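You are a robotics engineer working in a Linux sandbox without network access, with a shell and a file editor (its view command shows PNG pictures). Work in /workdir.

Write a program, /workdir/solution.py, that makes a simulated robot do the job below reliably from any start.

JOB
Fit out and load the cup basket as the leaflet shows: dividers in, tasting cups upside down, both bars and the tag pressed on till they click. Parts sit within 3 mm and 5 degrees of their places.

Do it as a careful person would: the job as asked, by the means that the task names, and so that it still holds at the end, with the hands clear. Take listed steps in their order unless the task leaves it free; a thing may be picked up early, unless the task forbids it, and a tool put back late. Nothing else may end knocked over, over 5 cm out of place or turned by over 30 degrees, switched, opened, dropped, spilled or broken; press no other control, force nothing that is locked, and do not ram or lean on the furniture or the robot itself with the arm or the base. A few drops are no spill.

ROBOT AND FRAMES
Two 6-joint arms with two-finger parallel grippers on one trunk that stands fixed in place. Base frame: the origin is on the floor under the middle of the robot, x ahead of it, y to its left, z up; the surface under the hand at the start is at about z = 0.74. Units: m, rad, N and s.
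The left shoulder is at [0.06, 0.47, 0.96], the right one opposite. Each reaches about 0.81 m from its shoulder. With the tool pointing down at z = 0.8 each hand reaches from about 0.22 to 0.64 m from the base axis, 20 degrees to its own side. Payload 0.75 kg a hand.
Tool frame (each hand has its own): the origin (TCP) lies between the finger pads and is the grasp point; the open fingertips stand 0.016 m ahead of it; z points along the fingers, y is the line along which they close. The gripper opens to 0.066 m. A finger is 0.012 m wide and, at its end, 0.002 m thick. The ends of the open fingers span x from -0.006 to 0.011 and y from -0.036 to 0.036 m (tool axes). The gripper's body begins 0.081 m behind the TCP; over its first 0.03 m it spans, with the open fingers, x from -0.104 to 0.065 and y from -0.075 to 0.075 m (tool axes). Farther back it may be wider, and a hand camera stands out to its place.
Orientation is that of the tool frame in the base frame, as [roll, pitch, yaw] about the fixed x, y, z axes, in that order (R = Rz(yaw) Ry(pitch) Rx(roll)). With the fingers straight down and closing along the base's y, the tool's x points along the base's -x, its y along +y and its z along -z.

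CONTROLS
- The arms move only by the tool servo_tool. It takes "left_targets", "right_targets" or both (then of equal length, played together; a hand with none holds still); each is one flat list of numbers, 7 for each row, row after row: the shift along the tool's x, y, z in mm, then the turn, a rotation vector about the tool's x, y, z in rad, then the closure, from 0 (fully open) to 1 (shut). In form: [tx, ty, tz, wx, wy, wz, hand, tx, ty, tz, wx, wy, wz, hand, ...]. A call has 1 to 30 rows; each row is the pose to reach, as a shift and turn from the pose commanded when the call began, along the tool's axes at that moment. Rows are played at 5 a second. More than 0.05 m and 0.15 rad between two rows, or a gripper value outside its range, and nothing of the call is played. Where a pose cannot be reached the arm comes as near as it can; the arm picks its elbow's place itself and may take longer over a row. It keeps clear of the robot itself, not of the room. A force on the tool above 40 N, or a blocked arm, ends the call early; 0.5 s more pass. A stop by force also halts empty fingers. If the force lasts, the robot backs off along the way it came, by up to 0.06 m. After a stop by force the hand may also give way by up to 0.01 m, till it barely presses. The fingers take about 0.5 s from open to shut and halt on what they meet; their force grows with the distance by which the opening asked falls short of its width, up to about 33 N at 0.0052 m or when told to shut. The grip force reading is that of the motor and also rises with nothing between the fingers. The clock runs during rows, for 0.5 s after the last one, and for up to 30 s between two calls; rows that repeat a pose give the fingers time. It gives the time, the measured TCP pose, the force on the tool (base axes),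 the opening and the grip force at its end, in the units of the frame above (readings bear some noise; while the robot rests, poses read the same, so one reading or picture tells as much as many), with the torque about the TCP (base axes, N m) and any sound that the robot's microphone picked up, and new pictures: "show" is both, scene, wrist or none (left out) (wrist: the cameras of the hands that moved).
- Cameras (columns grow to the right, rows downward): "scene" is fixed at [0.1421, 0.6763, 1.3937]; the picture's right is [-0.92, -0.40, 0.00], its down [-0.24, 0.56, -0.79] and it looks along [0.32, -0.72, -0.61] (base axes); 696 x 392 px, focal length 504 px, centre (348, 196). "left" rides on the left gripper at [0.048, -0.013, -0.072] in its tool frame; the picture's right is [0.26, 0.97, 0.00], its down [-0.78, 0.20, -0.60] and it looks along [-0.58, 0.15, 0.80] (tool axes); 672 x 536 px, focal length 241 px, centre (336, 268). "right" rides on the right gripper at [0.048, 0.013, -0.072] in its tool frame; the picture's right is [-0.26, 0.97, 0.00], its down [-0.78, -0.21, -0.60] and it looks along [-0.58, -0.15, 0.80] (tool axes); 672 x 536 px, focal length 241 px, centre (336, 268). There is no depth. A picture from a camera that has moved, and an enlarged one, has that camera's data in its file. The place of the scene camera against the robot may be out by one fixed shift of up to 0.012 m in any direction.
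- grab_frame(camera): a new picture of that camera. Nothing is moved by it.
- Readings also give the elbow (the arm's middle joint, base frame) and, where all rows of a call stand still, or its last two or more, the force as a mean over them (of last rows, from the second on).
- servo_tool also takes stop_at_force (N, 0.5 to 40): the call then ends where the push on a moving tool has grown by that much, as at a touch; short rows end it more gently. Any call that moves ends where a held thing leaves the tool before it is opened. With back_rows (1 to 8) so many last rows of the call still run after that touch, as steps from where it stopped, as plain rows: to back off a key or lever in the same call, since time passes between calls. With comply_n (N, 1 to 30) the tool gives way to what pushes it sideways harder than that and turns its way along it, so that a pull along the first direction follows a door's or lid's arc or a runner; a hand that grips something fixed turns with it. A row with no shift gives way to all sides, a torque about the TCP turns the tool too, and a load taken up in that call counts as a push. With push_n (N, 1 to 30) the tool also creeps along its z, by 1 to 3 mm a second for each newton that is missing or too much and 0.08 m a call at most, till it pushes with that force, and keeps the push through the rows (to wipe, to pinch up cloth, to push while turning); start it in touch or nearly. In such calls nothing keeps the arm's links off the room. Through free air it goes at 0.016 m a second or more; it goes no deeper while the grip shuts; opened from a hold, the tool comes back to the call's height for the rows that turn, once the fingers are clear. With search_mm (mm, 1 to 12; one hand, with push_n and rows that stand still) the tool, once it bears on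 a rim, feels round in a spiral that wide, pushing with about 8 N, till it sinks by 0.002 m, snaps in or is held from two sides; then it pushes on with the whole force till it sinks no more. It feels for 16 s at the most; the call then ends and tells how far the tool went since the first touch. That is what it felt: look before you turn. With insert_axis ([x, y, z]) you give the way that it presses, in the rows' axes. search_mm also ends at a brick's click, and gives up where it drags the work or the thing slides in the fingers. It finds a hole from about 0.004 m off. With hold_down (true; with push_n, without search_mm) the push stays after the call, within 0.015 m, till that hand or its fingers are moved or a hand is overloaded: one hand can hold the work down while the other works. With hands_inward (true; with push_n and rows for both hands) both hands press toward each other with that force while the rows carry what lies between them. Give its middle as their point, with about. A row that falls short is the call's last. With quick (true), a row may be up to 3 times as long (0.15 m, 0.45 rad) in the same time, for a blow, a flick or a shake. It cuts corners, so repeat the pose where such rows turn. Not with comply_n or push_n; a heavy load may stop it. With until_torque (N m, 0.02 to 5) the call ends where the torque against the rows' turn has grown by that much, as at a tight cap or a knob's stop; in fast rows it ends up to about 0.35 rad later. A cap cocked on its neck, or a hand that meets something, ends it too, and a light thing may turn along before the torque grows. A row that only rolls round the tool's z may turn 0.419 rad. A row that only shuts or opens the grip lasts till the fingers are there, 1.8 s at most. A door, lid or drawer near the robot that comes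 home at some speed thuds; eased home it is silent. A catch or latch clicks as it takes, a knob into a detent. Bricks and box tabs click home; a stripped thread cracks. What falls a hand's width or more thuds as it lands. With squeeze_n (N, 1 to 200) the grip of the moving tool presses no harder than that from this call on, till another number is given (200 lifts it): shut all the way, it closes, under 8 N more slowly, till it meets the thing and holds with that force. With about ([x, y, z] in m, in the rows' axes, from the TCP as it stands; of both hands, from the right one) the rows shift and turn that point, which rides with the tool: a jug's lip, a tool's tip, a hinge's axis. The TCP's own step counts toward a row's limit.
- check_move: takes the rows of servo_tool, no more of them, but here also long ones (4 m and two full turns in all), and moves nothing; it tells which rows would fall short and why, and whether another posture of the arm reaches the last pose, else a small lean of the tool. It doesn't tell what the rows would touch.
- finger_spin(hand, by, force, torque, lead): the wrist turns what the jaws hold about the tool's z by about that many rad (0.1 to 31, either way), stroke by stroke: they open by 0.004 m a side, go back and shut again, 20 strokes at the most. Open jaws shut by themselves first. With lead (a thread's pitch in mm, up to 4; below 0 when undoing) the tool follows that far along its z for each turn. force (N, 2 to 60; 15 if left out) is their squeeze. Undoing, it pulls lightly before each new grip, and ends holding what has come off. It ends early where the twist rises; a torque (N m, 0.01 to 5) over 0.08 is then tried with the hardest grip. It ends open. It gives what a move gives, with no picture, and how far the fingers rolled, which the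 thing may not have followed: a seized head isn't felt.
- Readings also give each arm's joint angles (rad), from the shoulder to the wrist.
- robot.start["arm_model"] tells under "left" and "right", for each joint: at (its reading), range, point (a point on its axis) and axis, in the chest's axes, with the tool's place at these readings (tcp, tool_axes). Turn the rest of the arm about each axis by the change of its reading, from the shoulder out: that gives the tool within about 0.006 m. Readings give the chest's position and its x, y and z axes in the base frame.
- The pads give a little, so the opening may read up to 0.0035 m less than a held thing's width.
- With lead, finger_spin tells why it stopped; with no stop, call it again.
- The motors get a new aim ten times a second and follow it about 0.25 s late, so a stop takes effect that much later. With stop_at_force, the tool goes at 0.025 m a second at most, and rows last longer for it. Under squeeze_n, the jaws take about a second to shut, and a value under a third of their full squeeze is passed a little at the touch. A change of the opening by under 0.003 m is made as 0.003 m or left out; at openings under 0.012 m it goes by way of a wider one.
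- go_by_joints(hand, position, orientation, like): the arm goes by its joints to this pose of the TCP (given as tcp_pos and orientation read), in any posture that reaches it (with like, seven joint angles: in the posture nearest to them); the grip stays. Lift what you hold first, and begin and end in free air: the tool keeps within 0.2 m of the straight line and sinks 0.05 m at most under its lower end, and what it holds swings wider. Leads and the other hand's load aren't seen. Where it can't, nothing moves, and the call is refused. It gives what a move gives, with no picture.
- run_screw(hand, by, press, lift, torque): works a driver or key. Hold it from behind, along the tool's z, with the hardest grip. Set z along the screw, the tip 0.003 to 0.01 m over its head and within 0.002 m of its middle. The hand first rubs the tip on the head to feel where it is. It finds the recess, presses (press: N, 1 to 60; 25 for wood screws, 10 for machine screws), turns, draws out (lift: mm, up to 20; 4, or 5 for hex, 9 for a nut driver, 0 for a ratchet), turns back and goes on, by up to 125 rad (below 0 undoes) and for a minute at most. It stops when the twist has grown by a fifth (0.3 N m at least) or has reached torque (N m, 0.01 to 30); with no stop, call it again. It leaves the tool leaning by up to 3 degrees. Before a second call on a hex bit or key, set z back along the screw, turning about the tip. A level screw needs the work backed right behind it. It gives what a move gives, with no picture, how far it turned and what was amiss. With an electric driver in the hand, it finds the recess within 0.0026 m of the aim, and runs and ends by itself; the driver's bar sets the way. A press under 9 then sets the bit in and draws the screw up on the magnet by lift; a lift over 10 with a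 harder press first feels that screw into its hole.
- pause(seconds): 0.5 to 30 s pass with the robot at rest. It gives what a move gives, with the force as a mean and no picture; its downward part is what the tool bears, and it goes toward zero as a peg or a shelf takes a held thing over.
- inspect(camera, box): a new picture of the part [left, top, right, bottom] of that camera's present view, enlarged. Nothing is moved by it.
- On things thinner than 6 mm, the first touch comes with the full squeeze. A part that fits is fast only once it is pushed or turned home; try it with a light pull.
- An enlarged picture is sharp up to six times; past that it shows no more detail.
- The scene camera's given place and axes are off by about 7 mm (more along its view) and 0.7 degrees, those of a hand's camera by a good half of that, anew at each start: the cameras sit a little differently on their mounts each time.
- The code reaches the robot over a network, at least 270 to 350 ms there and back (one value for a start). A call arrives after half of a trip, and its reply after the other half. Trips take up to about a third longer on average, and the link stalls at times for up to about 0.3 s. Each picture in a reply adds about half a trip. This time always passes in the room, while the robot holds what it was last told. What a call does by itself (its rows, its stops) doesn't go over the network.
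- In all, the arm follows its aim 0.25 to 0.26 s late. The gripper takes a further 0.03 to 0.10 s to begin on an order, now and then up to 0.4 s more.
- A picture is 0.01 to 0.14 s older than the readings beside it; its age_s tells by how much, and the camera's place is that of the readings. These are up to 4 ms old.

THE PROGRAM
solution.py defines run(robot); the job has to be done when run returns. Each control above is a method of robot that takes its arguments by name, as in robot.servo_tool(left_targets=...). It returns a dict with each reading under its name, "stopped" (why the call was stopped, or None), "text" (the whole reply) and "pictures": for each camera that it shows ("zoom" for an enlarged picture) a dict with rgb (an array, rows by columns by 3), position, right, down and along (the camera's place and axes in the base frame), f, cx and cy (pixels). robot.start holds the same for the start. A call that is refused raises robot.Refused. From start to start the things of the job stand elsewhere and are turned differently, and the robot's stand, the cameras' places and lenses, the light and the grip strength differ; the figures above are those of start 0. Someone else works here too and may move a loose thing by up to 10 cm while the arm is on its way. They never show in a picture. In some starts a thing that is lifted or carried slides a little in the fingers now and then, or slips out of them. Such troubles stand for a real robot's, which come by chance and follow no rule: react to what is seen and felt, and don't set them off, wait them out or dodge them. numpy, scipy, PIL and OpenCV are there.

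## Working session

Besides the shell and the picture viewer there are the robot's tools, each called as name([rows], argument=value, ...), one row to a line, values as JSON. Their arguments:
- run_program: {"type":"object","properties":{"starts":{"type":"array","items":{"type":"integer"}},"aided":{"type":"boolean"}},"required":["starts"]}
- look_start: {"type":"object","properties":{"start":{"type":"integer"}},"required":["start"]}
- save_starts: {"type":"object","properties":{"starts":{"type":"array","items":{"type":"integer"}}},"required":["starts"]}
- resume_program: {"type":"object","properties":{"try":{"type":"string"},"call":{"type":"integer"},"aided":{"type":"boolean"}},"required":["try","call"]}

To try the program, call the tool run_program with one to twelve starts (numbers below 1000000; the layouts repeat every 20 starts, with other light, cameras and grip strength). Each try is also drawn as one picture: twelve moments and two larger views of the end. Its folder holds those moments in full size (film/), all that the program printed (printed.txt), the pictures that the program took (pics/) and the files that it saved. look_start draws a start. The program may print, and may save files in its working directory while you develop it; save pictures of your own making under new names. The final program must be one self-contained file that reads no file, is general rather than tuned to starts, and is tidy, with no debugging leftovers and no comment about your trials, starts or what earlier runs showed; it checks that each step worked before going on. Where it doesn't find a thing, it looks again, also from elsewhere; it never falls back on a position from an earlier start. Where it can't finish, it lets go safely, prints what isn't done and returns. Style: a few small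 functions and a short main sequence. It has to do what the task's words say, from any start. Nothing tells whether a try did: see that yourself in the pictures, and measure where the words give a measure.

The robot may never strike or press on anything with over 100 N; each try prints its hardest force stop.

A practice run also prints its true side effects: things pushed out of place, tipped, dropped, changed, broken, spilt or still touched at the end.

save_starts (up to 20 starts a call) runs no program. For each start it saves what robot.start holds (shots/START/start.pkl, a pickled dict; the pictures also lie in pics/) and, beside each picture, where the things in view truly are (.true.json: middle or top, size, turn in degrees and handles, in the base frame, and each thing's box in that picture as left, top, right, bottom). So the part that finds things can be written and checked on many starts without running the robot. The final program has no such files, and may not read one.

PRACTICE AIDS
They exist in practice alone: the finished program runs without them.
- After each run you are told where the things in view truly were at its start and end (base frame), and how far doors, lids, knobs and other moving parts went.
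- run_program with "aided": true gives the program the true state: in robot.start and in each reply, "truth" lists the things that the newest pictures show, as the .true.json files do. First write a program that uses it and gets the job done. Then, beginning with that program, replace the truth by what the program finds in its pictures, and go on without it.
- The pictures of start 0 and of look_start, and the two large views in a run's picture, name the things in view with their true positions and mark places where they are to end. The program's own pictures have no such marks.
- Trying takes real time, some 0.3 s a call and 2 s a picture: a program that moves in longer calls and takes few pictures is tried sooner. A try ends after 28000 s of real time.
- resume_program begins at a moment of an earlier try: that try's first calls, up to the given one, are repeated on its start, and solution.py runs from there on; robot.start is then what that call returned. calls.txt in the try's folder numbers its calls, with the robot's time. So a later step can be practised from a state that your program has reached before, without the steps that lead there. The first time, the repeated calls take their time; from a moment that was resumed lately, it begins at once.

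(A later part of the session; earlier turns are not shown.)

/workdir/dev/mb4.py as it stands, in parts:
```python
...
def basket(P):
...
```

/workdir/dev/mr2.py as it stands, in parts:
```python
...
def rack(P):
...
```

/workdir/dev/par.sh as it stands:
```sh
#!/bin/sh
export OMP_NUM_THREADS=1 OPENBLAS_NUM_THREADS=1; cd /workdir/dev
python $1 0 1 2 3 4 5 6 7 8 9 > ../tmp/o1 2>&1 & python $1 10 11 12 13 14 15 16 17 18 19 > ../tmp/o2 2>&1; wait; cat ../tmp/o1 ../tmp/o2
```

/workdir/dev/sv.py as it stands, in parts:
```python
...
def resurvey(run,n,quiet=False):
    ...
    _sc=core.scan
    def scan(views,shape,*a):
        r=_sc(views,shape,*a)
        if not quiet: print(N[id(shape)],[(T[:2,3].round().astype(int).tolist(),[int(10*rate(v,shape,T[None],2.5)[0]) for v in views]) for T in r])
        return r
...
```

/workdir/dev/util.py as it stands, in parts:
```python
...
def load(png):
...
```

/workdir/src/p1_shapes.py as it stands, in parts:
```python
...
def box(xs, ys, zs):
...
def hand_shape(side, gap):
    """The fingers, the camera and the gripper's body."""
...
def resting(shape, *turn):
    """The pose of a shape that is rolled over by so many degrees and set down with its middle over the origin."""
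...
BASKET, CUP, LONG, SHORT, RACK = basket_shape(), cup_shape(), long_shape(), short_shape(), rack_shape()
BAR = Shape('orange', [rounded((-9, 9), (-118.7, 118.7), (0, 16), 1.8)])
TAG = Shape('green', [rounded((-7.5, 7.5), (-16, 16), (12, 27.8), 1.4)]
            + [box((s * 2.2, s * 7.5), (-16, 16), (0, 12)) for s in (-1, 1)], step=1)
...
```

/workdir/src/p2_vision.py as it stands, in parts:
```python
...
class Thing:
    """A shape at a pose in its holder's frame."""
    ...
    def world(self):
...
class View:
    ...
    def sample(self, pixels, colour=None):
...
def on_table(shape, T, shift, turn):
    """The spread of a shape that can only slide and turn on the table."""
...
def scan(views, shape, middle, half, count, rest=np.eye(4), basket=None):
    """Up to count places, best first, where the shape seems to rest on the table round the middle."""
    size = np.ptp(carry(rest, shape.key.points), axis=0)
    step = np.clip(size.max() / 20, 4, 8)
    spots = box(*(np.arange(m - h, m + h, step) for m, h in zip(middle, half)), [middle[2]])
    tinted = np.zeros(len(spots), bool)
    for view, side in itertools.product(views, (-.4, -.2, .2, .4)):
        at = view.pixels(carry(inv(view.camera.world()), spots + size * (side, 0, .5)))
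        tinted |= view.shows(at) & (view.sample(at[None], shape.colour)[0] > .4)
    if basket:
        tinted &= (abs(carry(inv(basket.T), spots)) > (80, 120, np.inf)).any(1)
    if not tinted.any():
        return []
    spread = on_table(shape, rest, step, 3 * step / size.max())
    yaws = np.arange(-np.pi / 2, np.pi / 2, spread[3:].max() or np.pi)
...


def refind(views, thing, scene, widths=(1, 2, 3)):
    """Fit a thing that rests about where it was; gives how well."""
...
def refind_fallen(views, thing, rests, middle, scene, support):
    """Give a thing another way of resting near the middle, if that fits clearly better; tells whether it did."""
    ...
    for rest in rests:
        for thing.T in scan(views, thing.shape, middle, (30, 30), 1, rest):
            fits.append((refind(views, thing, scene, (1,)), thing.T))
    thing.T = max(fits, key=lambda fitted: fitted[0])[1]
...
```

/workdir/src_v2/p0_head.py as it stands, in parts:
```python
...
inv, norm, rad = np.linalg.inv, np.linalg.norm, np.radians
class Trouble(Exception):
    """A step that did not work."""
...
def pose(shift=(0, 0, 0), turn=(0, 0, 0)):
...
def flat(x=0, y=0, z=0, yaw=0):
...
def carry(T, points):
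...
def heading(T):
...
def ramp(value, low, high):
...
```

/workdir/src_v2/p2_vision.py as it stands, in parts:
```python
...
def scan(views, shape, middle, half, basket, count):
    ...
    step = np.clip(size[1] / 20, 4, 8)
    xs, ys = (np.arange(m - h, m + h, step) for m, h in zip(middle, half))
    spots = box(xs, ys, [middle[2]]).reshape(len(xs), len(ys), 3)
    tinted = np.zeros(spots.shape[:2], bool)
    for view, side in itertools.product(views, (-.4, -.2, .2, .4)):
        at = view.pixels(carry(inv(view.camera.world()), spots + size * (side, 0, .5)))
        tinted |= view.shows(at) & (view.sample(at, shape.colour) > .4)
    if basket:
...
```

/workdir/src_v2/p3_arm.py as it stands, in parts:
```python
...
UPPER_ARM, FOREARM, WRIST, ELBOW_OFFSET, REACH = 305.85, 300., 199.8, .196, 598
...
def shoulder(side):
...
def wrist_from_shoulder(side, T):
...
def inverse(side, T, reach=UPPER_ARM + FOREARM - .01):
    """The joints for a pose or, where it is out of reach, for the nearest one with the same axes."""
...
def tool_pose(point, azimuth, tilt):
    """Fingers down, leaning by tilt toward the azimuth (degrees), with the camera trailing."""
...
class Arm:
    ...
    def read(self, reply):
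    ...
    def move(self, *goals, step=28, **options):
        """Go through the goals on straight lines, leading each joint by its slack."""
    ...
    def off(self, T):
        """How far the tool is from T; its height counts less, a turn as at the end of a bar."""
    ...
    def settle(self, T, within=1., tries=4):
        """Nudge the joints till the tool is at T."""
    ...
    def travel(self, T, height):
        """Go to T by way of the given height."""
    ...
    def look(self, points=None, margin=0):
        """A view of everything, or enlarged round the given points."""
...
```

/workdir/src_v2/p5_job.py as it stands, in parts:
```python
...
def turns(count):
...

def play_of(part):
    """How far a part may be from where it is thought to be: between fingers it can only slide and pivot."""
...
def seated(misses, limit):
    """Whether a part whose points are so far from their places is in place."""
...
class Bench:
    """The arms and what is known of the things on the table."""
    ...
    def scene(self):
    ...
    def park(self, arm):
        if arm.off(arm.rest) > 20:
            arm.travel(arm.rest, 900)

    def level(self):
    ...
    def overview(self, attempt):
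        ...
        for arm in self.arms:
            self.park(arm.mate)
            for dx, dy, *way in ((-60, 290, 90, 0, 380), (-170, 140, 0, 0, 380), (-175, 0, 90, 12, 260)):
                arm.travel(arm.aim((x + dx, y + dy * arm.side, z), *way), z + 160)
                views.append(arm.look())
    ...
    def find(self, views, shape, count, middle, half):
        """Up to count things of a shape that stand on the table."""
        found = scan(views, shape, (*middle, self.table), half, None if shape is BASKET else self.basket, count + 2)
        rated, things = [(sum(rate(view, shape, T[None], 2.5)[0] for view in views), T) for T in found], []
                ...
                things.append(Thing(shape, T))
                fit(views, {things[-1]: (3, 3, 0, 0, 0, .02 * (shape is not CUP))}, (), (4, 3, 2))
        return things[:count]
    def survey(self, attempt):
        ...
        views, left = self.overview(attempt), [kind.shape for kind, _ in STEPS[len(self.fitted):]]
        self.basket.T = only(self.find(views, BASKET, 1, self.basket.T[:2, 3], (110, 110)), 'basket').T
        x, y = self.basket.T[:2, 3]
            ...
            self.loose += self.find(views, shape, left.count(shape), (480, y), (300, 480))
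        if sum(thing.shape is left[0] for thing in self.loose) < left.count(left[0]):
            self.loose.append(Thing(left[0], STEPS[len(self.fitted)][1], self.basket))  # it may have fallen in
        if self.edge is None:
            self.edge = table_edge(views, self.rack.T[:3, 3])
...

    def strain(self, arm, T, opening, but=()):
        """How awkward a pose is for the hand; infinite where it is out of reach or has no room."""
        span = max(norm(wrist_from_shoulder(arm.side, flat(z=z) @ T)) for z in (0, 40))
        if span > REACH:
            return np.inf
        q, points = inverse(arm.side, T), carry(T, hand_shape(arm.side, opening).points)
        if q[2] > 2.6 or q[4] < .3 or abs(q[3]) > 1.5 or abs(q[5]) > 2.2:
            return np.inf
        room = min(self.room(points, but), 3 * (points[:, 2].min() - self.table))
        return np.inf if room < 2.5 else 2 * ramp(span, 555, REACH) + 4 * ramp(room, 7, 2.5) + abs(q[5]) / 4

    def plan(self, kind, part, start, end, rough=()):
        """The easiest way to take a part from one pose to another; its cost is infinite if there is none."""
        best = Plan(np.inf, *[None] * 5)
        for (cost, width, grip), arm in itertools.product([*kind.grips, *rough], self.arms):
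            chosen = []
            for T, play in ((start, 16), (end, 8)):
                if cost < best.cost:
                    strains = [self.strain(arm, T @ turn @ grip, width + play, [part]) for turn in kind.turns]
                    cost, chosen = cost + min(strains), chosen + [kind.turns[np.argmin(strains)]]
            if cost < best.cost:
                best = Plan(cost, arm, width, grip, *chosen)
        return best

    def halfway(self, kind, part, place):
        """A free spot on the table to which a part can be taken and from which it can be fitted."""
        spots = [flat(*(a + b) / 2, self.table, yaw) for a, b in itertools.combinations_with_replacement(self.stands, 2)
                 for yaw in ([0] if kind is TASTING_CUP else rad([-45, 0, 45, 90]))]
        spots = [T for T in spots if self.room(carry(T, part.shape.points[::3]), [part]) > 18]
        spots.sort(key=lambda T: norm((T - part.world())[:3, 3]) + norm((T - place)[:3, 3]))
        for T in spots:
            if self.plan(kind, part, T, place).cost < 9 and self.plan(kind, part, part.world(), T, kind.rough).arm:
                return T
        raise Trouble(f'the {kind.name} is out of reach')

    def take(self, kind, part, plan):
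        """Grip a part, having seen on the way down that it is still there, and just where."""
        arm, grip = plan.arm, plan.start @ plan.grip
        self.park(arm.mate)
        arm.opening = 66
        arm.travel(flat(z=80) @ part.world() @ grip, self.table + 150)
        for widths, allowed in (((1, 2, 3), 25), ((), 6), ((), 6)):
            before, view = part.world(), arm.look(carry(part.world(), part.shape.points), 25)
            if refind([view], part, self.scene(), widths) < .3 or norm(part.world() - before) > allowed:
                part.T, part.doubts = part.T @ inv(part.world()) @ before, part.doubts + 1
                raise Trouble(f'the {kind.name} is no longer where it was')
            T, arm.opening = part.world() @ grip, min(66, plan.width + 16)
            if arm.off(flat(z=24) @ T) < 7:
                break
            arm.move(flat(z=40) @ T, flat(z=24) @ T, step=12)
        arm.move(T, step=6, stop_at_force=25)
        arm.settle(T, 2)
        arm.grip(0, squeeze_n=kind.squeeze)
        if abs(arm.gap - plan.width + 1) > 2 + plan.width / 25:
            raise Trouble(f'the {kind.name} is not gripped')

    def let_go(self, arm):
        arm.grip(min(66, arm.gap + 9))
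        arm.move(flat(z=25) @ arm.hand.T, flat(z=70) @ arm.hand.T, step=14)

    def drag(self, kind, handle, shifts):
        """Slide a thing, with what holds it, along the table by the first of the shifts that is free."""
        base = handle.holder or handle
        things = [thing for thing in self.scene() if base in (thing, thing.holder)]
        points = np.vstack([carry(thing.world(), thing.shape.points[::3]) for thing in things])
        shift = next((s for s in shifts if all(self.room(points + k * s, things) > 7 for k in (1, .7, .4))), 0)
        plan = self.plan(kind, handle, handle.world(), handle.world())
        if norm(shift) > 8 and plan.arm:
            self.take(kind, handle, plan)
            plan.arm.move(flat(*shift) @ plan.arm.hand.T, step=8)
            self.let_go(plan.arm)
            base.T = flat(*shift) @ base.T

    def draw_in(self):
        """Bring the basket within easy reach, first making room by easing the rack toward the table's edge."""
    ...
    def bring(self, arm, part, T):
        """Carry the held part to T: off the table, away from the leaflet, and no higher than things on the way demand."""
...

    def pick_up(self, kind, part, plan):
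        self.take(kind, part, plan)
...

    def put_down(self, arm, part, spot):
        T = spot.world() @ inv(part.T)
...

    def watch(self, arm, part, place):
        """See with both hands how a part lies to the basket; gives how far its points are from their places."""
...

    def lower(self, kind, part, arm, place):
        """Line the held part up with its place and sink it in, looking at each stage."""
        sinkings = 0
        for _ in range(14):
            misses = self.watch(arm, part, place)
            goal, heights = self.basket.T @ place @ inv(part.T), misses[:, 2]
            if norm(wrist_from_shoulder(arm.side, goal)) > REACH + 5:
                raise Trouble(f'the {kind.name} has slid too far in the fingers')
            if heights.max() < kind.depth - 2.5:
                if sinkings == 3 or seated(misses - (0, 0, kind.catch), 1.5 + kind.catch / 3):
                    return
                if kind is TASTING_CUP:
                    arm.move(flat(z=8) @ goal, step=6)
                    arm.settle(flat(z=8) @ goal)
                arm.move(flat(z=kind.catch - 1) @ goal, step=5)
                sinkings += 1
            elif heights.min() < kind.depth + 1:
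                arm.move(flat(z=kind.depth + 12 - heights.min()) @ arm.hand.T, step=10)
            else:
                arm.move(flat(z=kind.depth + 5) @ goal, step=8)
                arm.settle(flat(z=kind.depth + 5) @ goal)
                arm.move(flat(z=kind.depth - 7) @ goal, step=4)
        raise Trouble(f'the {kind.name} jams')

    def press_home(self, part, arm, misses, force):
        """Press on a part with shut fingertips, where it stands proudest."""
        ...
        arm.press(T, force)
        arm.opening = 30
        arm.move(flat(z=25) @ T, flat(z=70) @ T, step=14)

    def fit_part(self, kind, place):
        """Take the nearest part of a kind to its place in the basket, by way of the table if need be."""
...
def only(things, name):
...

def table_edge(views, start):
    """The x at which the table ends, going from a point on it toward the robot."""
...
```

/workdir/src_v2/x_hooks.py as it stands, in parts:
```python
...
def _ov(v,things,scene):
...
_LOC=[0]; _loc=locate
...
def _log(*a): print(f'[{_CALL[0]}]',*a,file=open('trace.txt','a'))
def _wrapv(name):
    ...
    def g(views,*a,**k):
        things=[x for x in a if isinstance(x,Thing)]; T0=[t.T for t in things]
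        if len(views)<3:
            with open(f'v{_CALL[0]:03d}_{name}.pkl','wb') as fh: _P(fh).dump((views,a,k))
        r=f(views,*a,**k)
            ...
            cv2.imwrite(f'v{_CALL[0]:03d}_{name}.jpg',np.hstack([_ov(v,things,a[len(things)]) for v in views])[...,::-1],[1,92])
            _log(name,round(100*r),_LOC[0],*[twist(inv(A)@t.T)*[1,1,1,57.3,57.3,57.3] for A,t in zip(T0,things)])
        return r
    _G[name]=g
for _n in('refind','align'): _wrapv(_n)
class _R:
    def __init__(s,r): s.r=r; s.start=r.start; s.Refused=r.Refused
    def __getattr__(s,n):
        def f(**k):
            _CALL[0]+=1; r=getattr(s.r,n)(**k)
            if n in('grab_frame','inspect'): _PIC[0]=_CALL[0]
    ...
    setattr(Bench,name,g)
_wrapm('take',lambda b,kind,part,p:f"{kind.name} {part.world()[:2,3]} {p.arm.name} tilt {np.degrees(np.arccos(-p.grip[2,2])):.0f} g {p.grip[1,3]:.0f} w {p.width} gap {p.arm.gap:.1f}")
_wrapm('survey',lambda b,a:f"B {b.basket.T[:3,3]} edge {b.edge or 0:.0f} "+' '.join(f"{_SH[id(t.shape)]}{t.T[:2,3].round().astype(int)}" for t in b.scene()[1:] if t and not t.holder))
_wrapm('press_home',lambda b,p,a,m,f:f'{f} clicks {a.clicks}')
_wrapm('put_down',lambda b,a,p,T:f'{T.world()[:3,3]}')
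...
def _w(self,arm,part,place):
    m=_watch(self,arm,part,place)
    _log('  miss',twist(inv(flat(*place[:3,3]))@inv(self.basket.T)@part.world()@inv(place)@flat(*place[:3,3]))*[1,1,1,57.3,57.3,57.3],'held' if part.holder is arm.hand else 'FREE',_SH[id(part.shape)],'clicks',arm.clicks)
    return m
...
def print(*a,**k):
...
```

```bash
cd /workdir; python - <<'E'
def sub(f,a,b,n=1):
    s=open(f).read(); assert s.count(a)>=1,(f,a); open(f,'w').write(s.replace(a,b,n))
f='src/p2_vision.py'
sub(f,'''    spots = box(*(np.arange(m - h, m + h, step) for m, h in zip(middle, half)), [middle[2]])
    tinted = np.zeros(len(spots), bool)
''','''    xs, ys = (np.arange(m - h, m + h, step) for m, h in zip(middle, half))
    spots, tinted = box(xs, ys, [middle[2]]).reshape(len(xs), len(ys), 3), False
''')
sub(f,"view.sample(at[None], shape.colour)[0] > .4","view.sample(at, shape.colour) > .4")
sub(f,"np.inf)).any(1)","np.inf)).any(2)")
sub(f,'''        for thing.T in scan(views, thing.shape, middle, (30, 30), 1, rest):
''','''        for T in scan(views, thing.shape, middle, (30, 30), 1, rest):
            thing.T = T
''')

f='src/p5_job.py'
s=open(f).read()
a=s.index('TILTS = '); b=s.index('def play_of')
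s=s[:a]+'''Grip = collections.namedtuple('Grip', 'cost width pick put')
Plan = collections.namedtuple('Plan', 'cost arm grip start end', defaults=[None] * 4)
# depth: how far a part sinks from where it first meets anything; catch: how far short it stops till it is pressed;
# turns: those that leave it the same; rough: grips that only serve to shift or right it; falls: ways to lie wrongly
Kind = collections.namedtuple('Kind', 'name shape grips depth catch turns squeeze rough falls',
                              defaults=(0, [flat(), flat(yaw=np.pi)], 200, [], []))
TILTS, STEEP = (10, 16, 22, 27, 32, 37, 42), (42, 48, 55, 62, 69, 90, 111, 125, 135)


def grips(width, points, azimuths=(90,), tilts=TILTS, rolls=(0,), lean=np.eye(4)):
    """Ways to pinch a part with the fingertips: the tool's pose on it, and that at which it is to be let go."""
    found = []
    for point, azimuth, tilt, roll in itertools.product(points, azimuths, tilts, rolls):
        T = pose(point, (0, rad(roll), 0)) @ tool_pose((0, 0, 0), azimuth, tilt) @ pose((-3.8, 0, -14))
        cost = (min(abs(tilt), 45) / 22) ** 2 + abs(point[1]) / 30 + (point[2] - points[0][2]) / 2.5
        found.append(Grip(cost, width, T, lean @ T))
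    return found


def either_way(angles):
    return [sign * angle for angle in angles for sign in (1, -1)]


LONG_DIVIDER = Kind('long divider', LONG, grips(4, [(0, -y, 24) for y in (0, 12, 52, 66)]), 38)
SHORT_DIVIDER = Kind('short divider', SHORT, grips(4, [(0, -y, 24) for y in (20, 30, 42)]), 42)
TASTING_CUP = Kind(
    'cup', CUP, grips(50, [(0, 0, z) for z in (45, 49, 53)]), 42, 0, [flat(yaw=k * np.pi / 12) for k in range(24)], 18,
    rough=(grips(50, [(0, 0, 45), (0, 0, 51)], tilts=(48, 55)) + grips(51, [(0, 0, 40)], tilts=either_way(STEEP))
           + grips(54, [(0, 0, 22)], tilts=either_way((125, 135)))),
    falls=[resting(CUP, 0, roll, 0) for roll in (93.9, -93.9, 180)])
HOLDING_BAR = Kind(
    'bar', BAR, grips(18, [(0, -y, 7) for y in (0, 20, 36, 55, 72, 86)]), 10.5, 3,
    [pose((0, 0, z), (0, roll, yaw)) for z, roll, yaw in ((0, 0, 0), (0, 0, np.pi), (16, np.pi, 0))]
    + [pose((0, 0, 16), (np.pi, 0, 0))],
    rough=(grips(18, [(0, -y, 11) for y in (40, 90)], tilts=(20, 32), rolls=either_way((15, 26)))
           + grips(16, [(3, -y, 8) for y in (0, 40, 80)], tilts=(10, 22, 32, 42), rolls=[90])
           + grips(16, [(4, -y, 8) for y in (0, 40, 80)], tilts=(0, 10, -10), rolls=[90],
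                   lean=pose((-9, 0, 2), (0, rad(-37), 0)) @ flat(9))),
    falls=[resting(BAR, 0, roll, 0) for roll in (90, -90)])
NAME_TAG = Kind(
    'tag', TAG, grips(15, [(0, 0, 19)]) + grips(32, [(0, 0, 22.5)], [0]), 16, 4,
    rough=(grips(15, [(0, 0, 19)], tilts=(0, *either_way(STEEP)))
           + grips(32, [(0, 0, 19)], [0], tilts=either_way(STEEP))),
    falls=[resting(TAG, *turn) for turn in ((0, 90, 0), (0, -90, 0), (90, 0, 0), (-90, 0, 0), (0, 180, 0))])
BASKET_WALL = Kind('basket', BASKET, grips(4, [(-74, y, 31) for y in (-85, -60, 60, 85)], (-90, 90)), 0, turns=[flat()])

STEPS = ([(LONG_DIVIDER, flat(z=7.8))] + [(SHORT_DIVIDER, flat(0, y, 7.8, np.pi / 2)) for y in (36, -36)]
         + [(TASTING_CUP, flat(x, y, 8)) for y in (-72, 0, 72) for x in (-36, 36)]
         + [(HOLDING_BAR, flat(x, 0, 71.7)) for x in (-36, 36)] + [(NAME_TAG, flat(-96, 0, 20.2))])


def centre(T, shape):
    return carry(T, (shape.points.min(0) + shape.points.max(0)) / 2)


'''+s[b:]
open(f,'w').write(s)

sub(f,'''        if arm.off(arm.rest) > 20:
            arm.travel''','''        arm.opening = 66
        if arm.off(arm.rest) > 20:
            arm.travel''')
sub(f,'''            self.park(arm.mate)
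            for dx''','''            self.park(arm.mate)
            arm.opening = 66
            for dx''')
sub(f,"half, None if shape is BASKET else self.basket, count + 2)","half, count + 2, basket=shape is not BASKET and self.basket)")
sub(f,"(3, 3, 0, 0, 0, .02 * (shape is not CUP))","on_table(shape, T, 3, .02)")
sub(f,'''        if sum(thing.shape is left[0] for thing in self.loose) < left.count(left[0]):
            self.loose.append(Thing(left[0], STEPS[len(self.fitted)][1], self.basket))  # it may have fallen in
''','''        for kind, place in STEPS[len(self.fitted):][:left.count(left[0])]:
            if sum(thing.shape is kind.shape for thing in self.loose) < left.count(kind.shape):
                fallen_in = Thing(kind.shape, place, self.basket)
                self.loose += [fallen_in] * bool(refind(views, fallen_in, self.scene(), ()) > .55)
''')
s=open(f).read()
a=s.index('    def strain('); b=s.index('    def drag(')
s=s[:a]+'''    def strain(self, arm, T, opening, but=()):
        """How awkward a pose is for the hand; infinite where it is out of reach or has no room."""
        span = max(norm(wrist_from_shoulder(arm.side, T) + (0, 0, z)) for z in (0, 40))
        if span > REACH or T[2, 2] > -.3:
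            return np.inf
        q, points = inverse(arm.side, T), carry(T, hand_shape(arm.side, opening).points)
        room, roll = 3 * (points[:, 2].min() - self.table), max(abs(q[5]), abs(heading(T) - q[0]))
        if q[2] > 2.6 or not .35 < q[4] < 2.1 or abs(q[3]) > 1.7 or roll > 2.3 or room < 2.5:
            return np.inf
        room, slant = min(room, self.room(points, but)), 10 * abs(T[2, 1]) + 6 * ramp(T[2, 2], -.74, -.34)
        return np.inf if room < 2.5 else 6 * ramp(span, 550, REACH) ** 2 + 4 * ramp(room, 7, 2.5) + roll / 4 + slant

    def plan(self, kind, part, start, end, rough=()):
        """The easiest way to take a part from one pose to another; its cost is infinite if there is none."""
        best = Plan(np.inf)
        for grip, arm in itertools.product([*kind.grips, *rough], self.arms):
            cost, chosen = grip.cost, []
            for T, tool, play in ((start, grip.pick, 16), (end, grip.put, 8)):
                if cost < best.cost:
                    strains = [self.strain(arm, T @ turn @ tool, grip.width + play, [part]) for turn in kind.turns]
                    cost, chosen = cost + min(strains), chosen + [kind.turns[np.argmin(strains)]]
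            if cost < best.cost:
                best = Plan(cost, arm, grip, *chosen)
        return best

    def stages(self, kind, part, place):
        """Poses on free spots of the table that would bring a part nearer to being fitted, the best first."""
        here, fallen = part.world(), abs(part.world()[2, 2] - (kind is HOLDING_BAR) * 0) < .9 or (
            part.world()[2, 2] < 0 and kind is not HOLDING_BAR)
        spots = [(*(a + b) / 2, self.table) for a, b in itertools.combinations_with_replacement(self.stands, 2)]
        spots.sort(key=lambda spot: norm(here[:3, 3] - spot) + norm(place[:3, 3] - spot))
        for rests in ([flat()], kind.falls * bool(fallen)):
            for spot, rest, yaw in itertools.product(spots, rests, rad([0, -45, 45, 90])):
                T = flat(*spot, yaw) @ rest
                if self.room(carry(T, part.shape.points[::3]), [part]) < 18:
                    continue
                if rests is not kind.falls: pass
                yield T

'''+'''    def take(self, kind, part, plan):
        """Grip a part, having seen on the way down just where it is; false if it lies otherwise than was thought."""
        arm, grip, width = plan.arm, plan.start @ plan.grip.pick, plan.grip.width
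        self.park(arm.mate)
        arm.opening = 66
        arm.travel(flat(z=50) @ part.world() @ grip @ flat(z=-35), self.table + 150)
        for widths, allowed in (((1, 2, 3), 25), ((), 6), ((), 6)):
            before, view = part.world(), arm.look(carry(part.world(), part.shape.points), 25)
            support, middle = refind([view], part, self.scene(), widths), (*centre(before, part.shape)[:2], self.table)
            if widths and support < .6 and not part.holder and kind is not HOLDING_BAR:
                if refind_fallen([view], part, [flat(), *kind.falls], middle, self.scene(), support):
                    return False
            if support < .3 or norm(part.world() - before) > allowed:
                part.T, part.doubts = part.T @ inv(part.world()) @ before, part.doubts + 1
                raise Trouble(f'the {kind.name} is no longer where it was')
            T, arm.opening = part.world() @ grip, min(66, width + 16)
            if arm.off(flat(z=24) @ T) < 7:
                break
            arm.move(flat(z=40) @ T, flat(z=24) @ T, step=12)
        arm.move(T, step=6, stop_at_force=25)
        arm.settle(T, 2)
        arm.grip(0, squeeze_n=kind.squeeze)
        if kind is HOLDING_BAR and abs(arm.gap + 1.1 + width - 34) < .9:  # its other width: it is a quarter turn over
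            part.T = part.T @ flat(z=8) @ pose(turn=(0, np.pi / 2, 0)) @ flat(z=-8)
            self.let_go(arm)
            return False
        if abs(arm.gap + 1.1 - width) > 2 + width / 25:
            part.doubts += 1
            raise Trouble(f'the {kind.name} is not gripped')
        return True

    def let_go(self, arm):
        arm.grip(min(66, arm.gap + 9))
        back = arm.hand.T @ flat(z=-18)
        arm.move(back, flat(z=54) @ back, step=12)
        arm.grip(66)

'''+s[b:]
open(f,'w').write(s)
E
```

```text
(no output)
```

```bash
cd /workdir; python - <<'E'
def sub(f,a,b,n=1):
    s=open(f).read(); assert s.count(a)>=1,(f,a); open(f,'w').write(s.replace(a,b,n))
f='src/p5_job.py'
s=open(f).read()
a=s.index('    def stages('); b=s.index('    def take(')
s=s[:a]+'''    def free_spots(self, part, rests, place):
        """Poses in which a part has room on the table, those nearest its way to the place first."""
        spots = [(*(a + b) / 2, self.table) for a, b in itertools.combinations_with_replacement(self.stands, 2)]
        spots.sort(key=lambda spot: norm(part.world()[:3, 3] - spot) + norm(place[:3, 3] - spot))
        for spot, rest, yaw in itertools.product(spots, rests, rad([0, -45, 45, 90])):
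            T = flat(*spot, yaw) @ rest
            if (not yaw or on_table(part.shape, T, 0, 1).any()) and self.room(carry(T, part.shape.points), [part]) > 18:
                yield T

    def route(self, kind, part, place):
        """Plans for a part's next move, each with its end: the place, else a spot on the table that helps."""
        here, upright = part.world(), self.free_spots(part, [flat()], place)
        if max((here @ turn)[2, 2] for turn in kind.turns) > .9:
            stages = [[place], (T for T in upright if self.plan(kind, part, T, place).cost < 11)]
        else:
            stages = [upright, (T for T in self.free_spots(part, kind.falls, place) if self.plan(
                kind, part, T, flat(*centre(T, part.shape)[:2], self.table), kind.rough).cost < 16)]
        for ends in stages:
            plans = ((self.plan(kind, part, here, T, kind.rough * (T is not place)), T) for T in ends)
            plans = list(itertools.islice((pair for pair in plans if pair[0].arm), 4))
            if plans:
                return min(plans, key=lambda pair: pair[0].cost)

'''+s[b:]
a=s.index('    def pick_up('); b=s.index('    def put_down(')
s=s[:a]+s[b:]
a=s.index('    def watch(')
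s=s[:a]+'''    def fetch(self, kind, place):
        """Pick up a part for a place, first shifting or righting it on the table if need be; gives it and the plan."""
        parts = [thing for thing in self.loose if thing.shape is kind.shape]
        parts.sort(key=lambda t: (t.holder is not self.basket, t.world()[1, 3] - norm(t.world()[:3, 3] - shoulder(1))))
        for _ in range(8):
            routes = ((part, self.route(kind, part, place)) for part in parts)
            part, (plan, end) = first((pair for pair in routes if pair[1]), f'{kind.name} within reach')
            if self.take(kind, part, plan):
                self.origin = Thing(part.shape, part.T @ plan.start, part.holder)
                part.T, part.holder = inv(plan.grip.put), plan.arm.hand
                if end is place:
                    return part, plan
                self.put_down(plan.arm, part, Thing(part.shape, end @ plan.end))
        raise Trouble(f'the {kind.name} is not set right')

'''+s[a:]
a=s.index('    def lower('); b=s.index('    def press_home(')
s=s[:a]+'''    def lower(self, kind, part, arm, place):
        """Line the held part up with its place and sink it in, looking at each stage."""
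        sinkings = 0
        for _ in range(14):
            misses = self.watch(arm, part, place)
            goal, heights = self.basket.T @ place @ inv(part.T), misses[:, 2]
            if heights.max() < kind.depth - 2.5 or self.clicked():
                if sinkings == 3 or self.clicked() or seated(misses - (0, 0, kind.catch), 1.5 + kind.catch / 3):
                    return
                if kind is TASTING_CUP:
                    arm.move(flat(z=8) @ goal, step=6)
                    arm.settle(flat(z=8) @ goal)
                arm.move(flat(z=kind.catch - 1) @ goal, step=5)
                sinkings += 1
            elif heights.min() < kind.depth + 1:
                arm.move(flat(z=kind.depth + 12 - heights.min()) @ arm.hand.T, step=10)
            elif norm(wrist_from_shoulder(arm.side, goal)) > REACH + 5:
                raise Trouble(f'the {kind.name} has slid too far in the fingers')
            else:
                arm.move(flat(z=kind.depth + 5) @ goal, step=8)
                arm.settle(flat(z=kind.depth + 5) @ goal)
                arm.move(flat(z=kind.depth - 7) @ goal, step=4)
        raise Trouble(f'the {kind.name} jams')

'''+s[b:]
a=s.index('    def fit_part('); b=s.index('def table_edge(')
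s=s[:a]+'''    def seat(self, kind, part, arm, place):
        """See that a part that was let go is in its place, pressing it on till it clicks if it has a catch."""
        for force in (22, 27, 31):
            if self.clicked():
                return
            misses = self.watch(arm, part, place)
            if seated(misses, 2.4) and not kind.catch:
                return
            if kind is TASTING_CUP or not seated(misses * (1, 1, 0), 5):
                break
            self.press_home(part, arm, misses, force if kind.catch else force / 2)
        if not self.clicked():
            raise Trouble(f'the {kind.name} is not seated')

    def fit_part(self, kind, place):
        """Take a part of a kind to its place in the basket."""
        self.level()
        if not self.clicked():
            part, plan = self.fetch(kind, self.basket.T @ place)
            self.bring(plan.arm, part, flat(z=kind.depth + 14) @ self.basket.T @ place @ plan.end)
            self.lower(kind, part, plan.arm, place @ plan.end)
            part.T, part.holder = inv(self.basket.T) @ part.world(), self.basket
            self.let_go(plan.arm)
            self.seat(kind, part, plan.arm, place @ plan.end)
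        self.loose = [thing for thing in self.loose if thing.holder is not self.basket or thing.shape is not kind.shape]
        self.fitted.append(Thing(kind.shape, place, self.basket))

    def clicked(self):
        """Whether a click was heard since the last part with a catch was fitted."""
        return sum(arm.clicks for arm in self.arms) > sum(bool(kind.catch) for kind, _ in STEPS[:len(self.fitted)])

    def free_hands(self):
        """Put back what a hand still holds, and open it."""
        for arm in self.arms:
            for part in [thing for thing in self.loose if thing.holder is arm.hand]:
                arm.grip(0)
                if arm.gap > 1.5 and not self.clicked():
                    self.put_down(arm, part, self.origin)
                part.T, part.holder = self.origin.T, self.origin.holder
            if arm.opening == 0:
                self.let_go(arm)


def first(things, name):
    for thing in things:
        return thing
    raise Trouble(f'no {name} is found')


'''+s[b:]
s=s.replace('only(self.find','first(self.find')
s=s.replace("arm.opening = 30\n        arm.move(flat(z=25) @ T, flat(z=70) @ T, step=14)","arm.move(flat(z=25) @ T, flat(z=70) @ T, step=14)\n        arm.grip(66)")
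open(f,'w').write(s)
E
grep -n "clicks\|snap" src/p3_arm.py; grep -h "heard" runs/0[12]*/log.txt | sed 's/.*heard/heard/' | sort | uniq -c; sed -n '/--- 390/,/^---/p' runs/029_start62/texts.txt | tail -5
```

```text
59:        self.offsets, self.opening, self.command, self.clicks, self.mate = np.zeros(6), 66, None, 0, None
70:        self.clicks += any(word in reply['text'] for word in ('snap', 'click'))
     42 heard: snap
      1 heard: thud
left joints allow a turn about the tool's z of: [2.793, -3.316]
chest position: [0.0001, 0.0001, 0.9602]
chest axes: [[1.0, 0.0, 0.0], [0.0, 1.0, 0.0], [0.0, 0.0, 1.0]]
heard: snap
--- 457
```

```bash
cd /workdir; python - <<'E'
def sub(f,a,b,n=1):
    s=open(f).read(); assert s.count(a)>=1,(f,a); open(f,'w').write(s.replace(a,b,n))
f='src/p5_job.py'
sub(f,'''        """Whether a click was heard since the last part with a catch was fitted."""
        return sum(arm.clicks for arm in self.arms) > sum(bool(kind.catch) for kind, _ in STEPS[:len(self.fitted)])
''','''        """Whether the part in work has a catch and was heard to click."""
        return STEPS[len(self.fitted)][0].catch > 0 and any(arm.clicked for arm in self.arms)
''')
sub(f,'''        self.fitted.append(Thing(kind.shape, place, self.basket))
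''','''        self.fitted.append(Thing(kind.shape, place, self.basket))
        for arm in self.arms:
            arm.clicked = False
''')
f='src/p3_arm.py'
sub(f,"self.command, self.clicks, self.mate = np.zeros(6), 66, None, 0, None","self.command, self.clicked, self.mate = np.zeros(6), 66, None, False, None")
sub(f,"self.clicks += any(","self.clicked |= any(")
f='src/x_hooks.py'
sub(f,"""tilt {np.degrees(np.arccos(-p.grip[2,2])):.0f} g {p.grip[1,3]:.0f} w {p.width} gap""","""up {part.world()[2,:3]} tilt {np.degrees(np.arccos(-p.grip.pick[2,2])):.0f} g {p.grip.pick[1,3]:.0f} w {p.grip.width} cost {p.cost:.1f} gap""")
sub(f,"clicks {a.clicks}","clicks {a.clicked}")
sub(f,",'clicks',arm.clicks)",")")
sub(f,"""            _log(name,round(100*r),_LOC[0],""","""            if name=='align' or not _IN[0]: _log(name,round(100*r),_LOC[0],""")
sub(f,"""        if len(views)<3:
            with open""","""        if len(views)<3 and not _IN[0]:
            with open""")
sub(f,"""        if len(views)<3:
            cv2.imwrite""","""        if len(views)<3 and not _IN[0]:
            cv2.imwrite""")
sub(f,"for _n in('refind','align'): _wrapv(_n)","""for _n in('refind','align'): _wrapv(_n)
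_IN=[0]; _rf=refind_fallen
def refind_fallen(views,thing,rests,middle,scene,support):
    _IN[0]=1; r=_rf(views,thing,rests,middle,scene,support); _IN[0]=0; _log('fallen',r,thing.T[2,:3])
    if r: cv2.imwrite(f'v{_CALL[0]:03d}_refind.jpg',_ov(views[0],[thing],scene)[...,::-1])
    return r""")
E
cat > dev/t8.py <<'E'
from core import *
import core
N={id(v):k for k,v in list(globals().items()) if isinstance(v,Shape)}
LOG=[]
class A:
    def __init__(s,r,n): s.side=1 if n=='left' else -1; s.name=n[0]; s.clicked=False; s.hand=Thing(hand_shape(s.side,20),np.eye(4))
    def move(s,*g,**k): s.hand.T=g[-1]; s.top=max(T[2,3] for T in g)
    def settle(s,*a): pass
core.Arm=A
def take(b,kind,part,p):
    g=p.grip.pick; p.arm.hand.T=part.world()@p.start@g
    LOG.append(f"{kind.name[0]}{p.arm.name.upper()}{np.degrees(np.arccos(-g[2,2])):.0f}{'/%.0f'%g[1,3] if abs(g[1,3])>8 and kind is not TASTING_CUP else ''}:{p.cost:.0f}")
    return True
Bench.take=take; Bench.let_go=lambda b,a:None
def lower(b,kind,part,arm,place): arm.hand.T=b.basket.T@place@inv(part.T)
Bench.lower=lower; Bench.seat=lambda *a:None
def make(L):
    things,e=pickle.load(open(f'/workdir/tmp/lay{L}.pkl','rb'))
    b=Bench(None); b.basket=Thing(BASKET,things[0][1]); b.rack.T=things[1][1]; b.table=b.basket.T[2,3]; b.edge=b.basket.T[0,3]-271
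    b.loose+=[Thing(globals()[n],T) for n,T in things[2:]]; b.stands=[T[:2,3] for n,T in things]
    return b
if __name__=='__main__':
  for L in map(int,sys.argv[1:]):
    b=make(L); B0=b.basket.T; R0=b.rack.T; LOG.clear(); t=time.time()
    if B0[0,3]>535: b.draw_in()
    LOG.append('|')
    try:
        for kind,place in STEPS: b.fit_part(kind,place)
    except Trouble as e: LOG.append(str(e))
    print(L,b.basket.T[:2,3].round(),round(norm(b.rack.T-R0)),*LOG,round(time.time()-t),flush=True)
E
sed -i "s/def scan(views,shape,\*a):/def scan(views,shape,*a,**k):/; s/r=_sc(views,shape,\*a)/r=_sc(views,shape,*a,**k)/" dev/t6.py dev/sv.py; dev/b.sh; dev/par.sh t6.py | cut -c1-100;  dev/par.sh t8.py
```

```text
0 12 4 edge -271 [0. 0.] B:27,2,2 R:17,5,4 T:21,4,3 B:30,28,11,8 C:38,34,33,31,23,20,5,4
1 12 4 edge -271 [0. 0.] B:27,2,2 R:22,9,6 T:22,8 B:27,24,8,5 C:34,33,32,32,21,20,6,5
2 12 4 edge -270 [0. 0.] B:28,5,2 R:14,5,5 T:20,4,4 B:32,27,7,5 C:31,29,27,25,17,15,6,5
3 12 4 edge -271 [ 0. -0.] B:27,4,2 R:15,4,4 T:24,12,4 B:29,26,7,5 C:39,35,30,29,28,20,7,4
4 12 4 edge -270 [-0. -1.] B:25,2,2 R:11,6,6 T:23,4,3 B:27,27,9,5 C:33,29,28,28,19,16,7,5
5 12 4 edge -271 [ 0. -0.] B:24,2,2 R:14,6,4 T:19,5,5 B:30,27,9,6 C:31,25,24,23,17,16,5,5
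6 12 4 edge -271 [-0. -1.] B:27,2,2 R:14,7,3 T:20,5,2 B:34,27,8,6 C:35,34,33,25,22,20,6,2
7 12 4 edge -273 [-0.  1.] B:27,2,2 R:17,6,6 T:22,4,4 B:30,30,6,5 C:33,31,26,25,18,14,5,4
8 12 4 edge -273 [-1.  0.] B:23,2,1 R:11,7,5 T:16,3,1 B:26,22,10,6 C:30,29,28,25,22,20,4,3
9 12 4 edge -272 [ 0. -2.] B:25,2,2 R:17,7,7 T:19,5,5 B:29,26,8,6 C:33,32,28,27,17,17,6,5
10 12 4 edge -273 [-1. -1.] B:27,2,2 R:15,5,-0 T:10 B:30,29,8,8 C:30,29,28,28,22,16,8,5
11 12 4 edge -273 [-0. -0.] B:27,2,2 R:16,7,5 T:29,10,3 B:30,26,9,5 C:35,34,31,30,25,18,8,6
12 12 5 edge -274 [-1.  0.] B:25,2,1 R:14,6,5 T:19,4,3 B:30,26,8,5 C:31,31,27,26,20,19,7,4
13 12 4 edge -271 [-0. -1.] B:25,2,2 R:18,7,3 T:21,11,5 B:25,24,7,4 C:33,31,29,27,19,19,7,5
14 12 4 edge -273 [0. 0.] B:25,2,1 R:14,5,5 T:22,5,4 B:27,26,12,11 C:33,31,27,27,21,20,5,4
15 12 4 edge -273 [-0.  0.] B:25,2,2 R:17,5,4 T:20,6,4 B:29,28,7,5 C:34,33,30,25,17,15,8,6
16 12 4 edge -270 [ 0. -0.] B:26,2,2 R:16,7,6 T:18,8,4 B:28,27,12,7 C:34,32,30,30,22,20,7,4
17 12 4 edge -269 [0. 0.] B:28,2,2 R:16,6,5 T:21,4,4 B:31,29,9,6 C:37,35,33,29,22,19,7,4
18 12 4 edge -272 [ 1. -0.] B:23,2,2 R:13,5,3 T:22,12,3 B:30,28,11,7 C:29,28,25,24,18,17,4,3
19 12 4 edge -270 [-0. -0.] B:26,2,2 R:17,6,5 T:24,5,4 B:31,30,9,6 C:33,33,30,29,22,20,6,4
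0 [514.  44.] 15 lL10:1 bL16/60:3 | lL22/-14:3 sL16/-20:2 sR37/-35:5 cR16:4 cR32:8 cR32:3 cL27:3 cL10:2 cL16:3 bR32/-40:5 bL22/-38:7 tL10:1 1
1 [522.  75.] 30 lL10:1 bL10/59:3 | lL16/-12:2 sL10/-19:1 sL22/-32:3 cR42:8 cR42:10 cL32:3 cL22:3 cL10:2 cL10:3 bL10/-35:2 no bar within reach is found 6
2 [521.  50.] 20 lL10:1 bL10/59:3 | lL16/-66:3 sL16/-20:2 sL37/-25:4 cR22:4 cR37:8 cL32:3 cL27:3 cL10:2 cL16:4 bR37/-41:5 bL10/-85:9 tL10:1 1
3 [515. 170.] 0 | lL10:1 sL10/-19:1 sL10/-19:1 cL32:6 cL22:3 cL10:1 cL10:1 cL10:1 cL10:1 bL42/-43:10 bL10/-35:2 tL10:0 1
4 [517.  18.] 0 | lL16/-66:4 sL22/-22:2 sR27/-33:4 cR27:5 cR32:6 cR27:3 cL32:5 cL10:2 cL27:5 bR22/-38:4 bL10:0 bL42/-43:7 tL10:1 1
5 [511.  21.] 0 | lL16/-66:3 sL16/-20:2 sR27/-33:3 cR10:2 cR32:6 cR27:3 cL32:4 cL10:2 cL16:4 bR22/-38:4 bL16/-86:9 tL10:1 1
6 [533.  34.] 39 lL10:1 bL16/60:3 | lL16/-66:4 sL22/-22:2 sL37/-35:6 cR16:4 cR37:9 cL27:3 cL32:5 cL10:2 cL27:5 bR10/-85:9 bL10:1 bL42/-43:8 tL10:1 2
7 [514. -30.] 0 | lR16/-66:3 sL32/-34:4 sR16/-20:2 cR27:3 cR16:4 cR16:2 cL42:8 cL16:3 cL32:7 bR16/-36:2 bL10:0 bL42/-43:10 tR27:3 2
8 [522.  30.] 30 lR10:0 bL16/60:3 | lL16/-66:4 sL16/-20:2 sR27/-33:5 cR16:3 cR32:7 cR32:3 cL32:4 cL10:2 cL16:5 bR32/-40:4 bL10:0 bL37/-41:7 tL10:1 2
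9 [514.  66.] 0 | lL16/-12:2 sL10/-19:1 sL16/-30:4 cR22:4 cR37:9 cR37:4 cL22:3 cL10:2 cL10:3 bR16/-86:8 bL16/-36:7 tL0:0 tL10:1 1
10 [561.  36.] 40 lL10:1 bL32/64:5 | lL22/-68:7 sL27/-23:3 sR37/-35:7 cR37:7 cR42:12 cR37:5 cL37:7 cL16:3 cL32:7 bR10:0 bR22/-88:10 no bar within reach is found 4
11 [513.  35.] 25 lR10:1 bL16/60:3 | lL16/-66:3 sL16/-20:2 sL32/-34:4 cR16:3 cR32:7 cR27:3 cL27:4 cL10:2 cL16:4 bR16/-72:7 bL10/-85:10 tL10:1 1
12 [511.  18.] 0 | lL16/-66:4 sL16/-30:2 sR27/-33:3 cR10:2 cR32:6 cR27:3 cL32:4 cL10:2 cL16:4 bR27/-39:4 bL32/-40:7 tL10:1 1
13 [514.  52.] 15 lL10:1 bL10/59:3 | lL22/-14:3 sL10/-19:1 sL27/-33:4 cR32:5 cR32:8 cR32:4 cL27:3 cL10:2 cL16:3 bR32/-40:5 bL22/-38:6 tL10:1 1
14 [522.  23.] 0 | lL16/-66:4 sL22/-22:2 sR27/-23:4 cR16:3 cR32:7 cR27:3 cL32:5 cL10:2 cL27:5 bR27/-39:4 bL10:1 bL27/-89:9 tL10:1 1
15 [540.  54.] 35 lL10:1 bL22/62:4 | lL16/-66:4 sL16/-20:2 sL32/-34:4 cR27:5 cR42:11 cR37:4 cL32:4 cL10:2 cL27:5 bR32/-40:7 bL22/-88:10 tL10:1 1
16 [511. 120.] 0 | lL10:1 sL10/-19:1 sL10/-19:1 cR32:6 cL27:6 cL10:1 cL16:2 cL10:2 cL10:2 bR42/-43:10 bL25/-41:8 bL16/-36:3 tL0:0 tL10:1 1
17 [515.  36.] 10 lL10:1 bL16/60:3 | lL16/-66:3 sL16/-20:2 sR32/-34:4 cR22:4 cR32:7 cL32:3 cL27:4 cL10:2 cL16:4 bR32/-40:4 bL27/-39:6 tL0:0 tL10:1 1
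18 [516.  49.] 40 lL10:1 bL10/59:3 | lL22/-14:3 sL10/-19:2 sL27/-33:4 cR27:5 cR32:8 cL27:2 cL27:3 cL10:2 cL16:3 bR32/-40:5 bL10:0 bL27/-39:6 tL10:1 1
19 [519.  22.] 0 | lL16/-66:4 sL22/-22:2 sR32/-24:4 cR10:2 cR32:7 cR27:3 cL32:5 cL10:2 cL16:5 bR27/-39:4 bL10:1 bL32/-40:7 tL10:1 1
```

```bash
cd /workdir; python - <<'E'
f='src/p5_job.py'
s=open(f).read()
a=s.index('    def route('); b=s.index('    def take(')
s=s[:a]+'''    def onward(self, kind, part, T, place):
        """What it costs to right a part that lies at T, or to fit one that stands there."""
        if not upright(kind, T):
            return self.plan(kind, part, T, flat(*centre(T, part.shape)[:2], self.table), kind.rough).cost
        return min(self.plan(kind, part, T, place).cost, np.inf if upright(kind, part.world()) else 20)

    def route(self, kind, part, place):
        """The plan for a part's next move and its end: the place, else a spot on the table that helps; or None."""
        here = part.world()
        direct = self.plan(kind, part, here, place)
        if direct.arm:
            return direct, place
        for rests in ([flat()], [] if upright(kind, here) else kind.falls):
            spots = ((self.onward(kind, part, T, place), T) for T in self.free_spots(part, rests, place))
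            ways = ((later, self.plan(kind, part, here, T, kind.rough), T) for later, T in spots if later < np.inf)
            ways = list(itertools.islice((way for way in ways if way[1].arm), 5))
            if ways:
                return min(ways, key=lambda way: way[0] + way[1].cost)[1:]

'''+s[b:]
s=s.replace('''def play_of(''','''def upright(kind, T):
    return any((T @ turn)[2, 2] > .9 for turn in kind.turns)


def play_of(''')
open(f,'w').write(s)
E
dev/par.sh t8.py | sed 's/|.*cL[0-9:]* b/ b/'
```

```text
0 [514.  44.] 15 lL10:1 bL16/60:3  bR32/-40:5 bL22/-38:7 tL10:1 1
1 [522.  75.] 30 lL10:1 bL10/59:3  bL10/-35:2 no bar within reach is found 7
2 [521.  50.] 20 lL10:1 bL10/59:3  bR37/-41:5 bL10/-85:9 tL10:1 1
3 [515. 170.] 0  bL42/-43:10 bL10/-35:2 tL10:0 1
4 [517.  18.] 0  bR22/-38:4 bL10:0 bL42/-43:7 tL10:1 2
5 [511.  21.] 0  bR22/-38:4 bL16/-86:9 tL10:1 1
6 [533.  34.] 39 lL10:1 bL16/60:3  bR10/-85:9 bL10:1 bL42/-43:8 tL10:1 2
7 [514. -30.] 0  bR16/-36:2 bL10:0 bL42/-43:10 tR27:3 2
8 [522.  30.] 30 lR10:0 bL16/60:3  bR32/-40:4 bL10:0 bL37/-41:7 tL10:1 2
9 [514.  66.] 0  bR16/-86:8 bL16/-36:7 tL0:1 tL10:0 1
10 [561.  36.] 40 lL10:1 bL32/64:5  bR10:0 bR42/-43:7 bL10:0 bL42/-43:12 tL16:2 2
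11 [513.  35.] 25 lR10:1 bL16/60:3  bR16/-72:7 bL10/-85:10 tL10:1 1
12 [511.  18.] 0  bR27/-39:4 bL32/-40:7 tL10:1 1
13 [514.  52.] 15 lL10:1 bL10/59:3  bR32/-40:5 bL22/-38:6 tL10:1 1
14 [522.  23.] 0  bR27/-39:4 bL10:1 bL42/-43:7 tL10:1 2
15 [540.  54.] 35 lL10:1 bL22/62:4  bR32/-40:7 bL22/-88:10 tL10:1 1
16 [511. 120.] 0  bR42/-43:10 bL25/-41:8 bL16/-36:3 tL0:1 tL10:1 1
17 [515.  36.] 10 lL10:1 bL16/60:3  bR32/-40:4 bL27/-39:6 tL0:1 tL10:0 1
18 [516.  49.] 40 lL10:1 bL10/59:3  bR32/-40:5 bL10:1 bL32/-40:5 tL10:1 1
19 [519.  22.] 0  bR27/-39:4 bL10:1 bL37/-41:7 tL10:1 2
```

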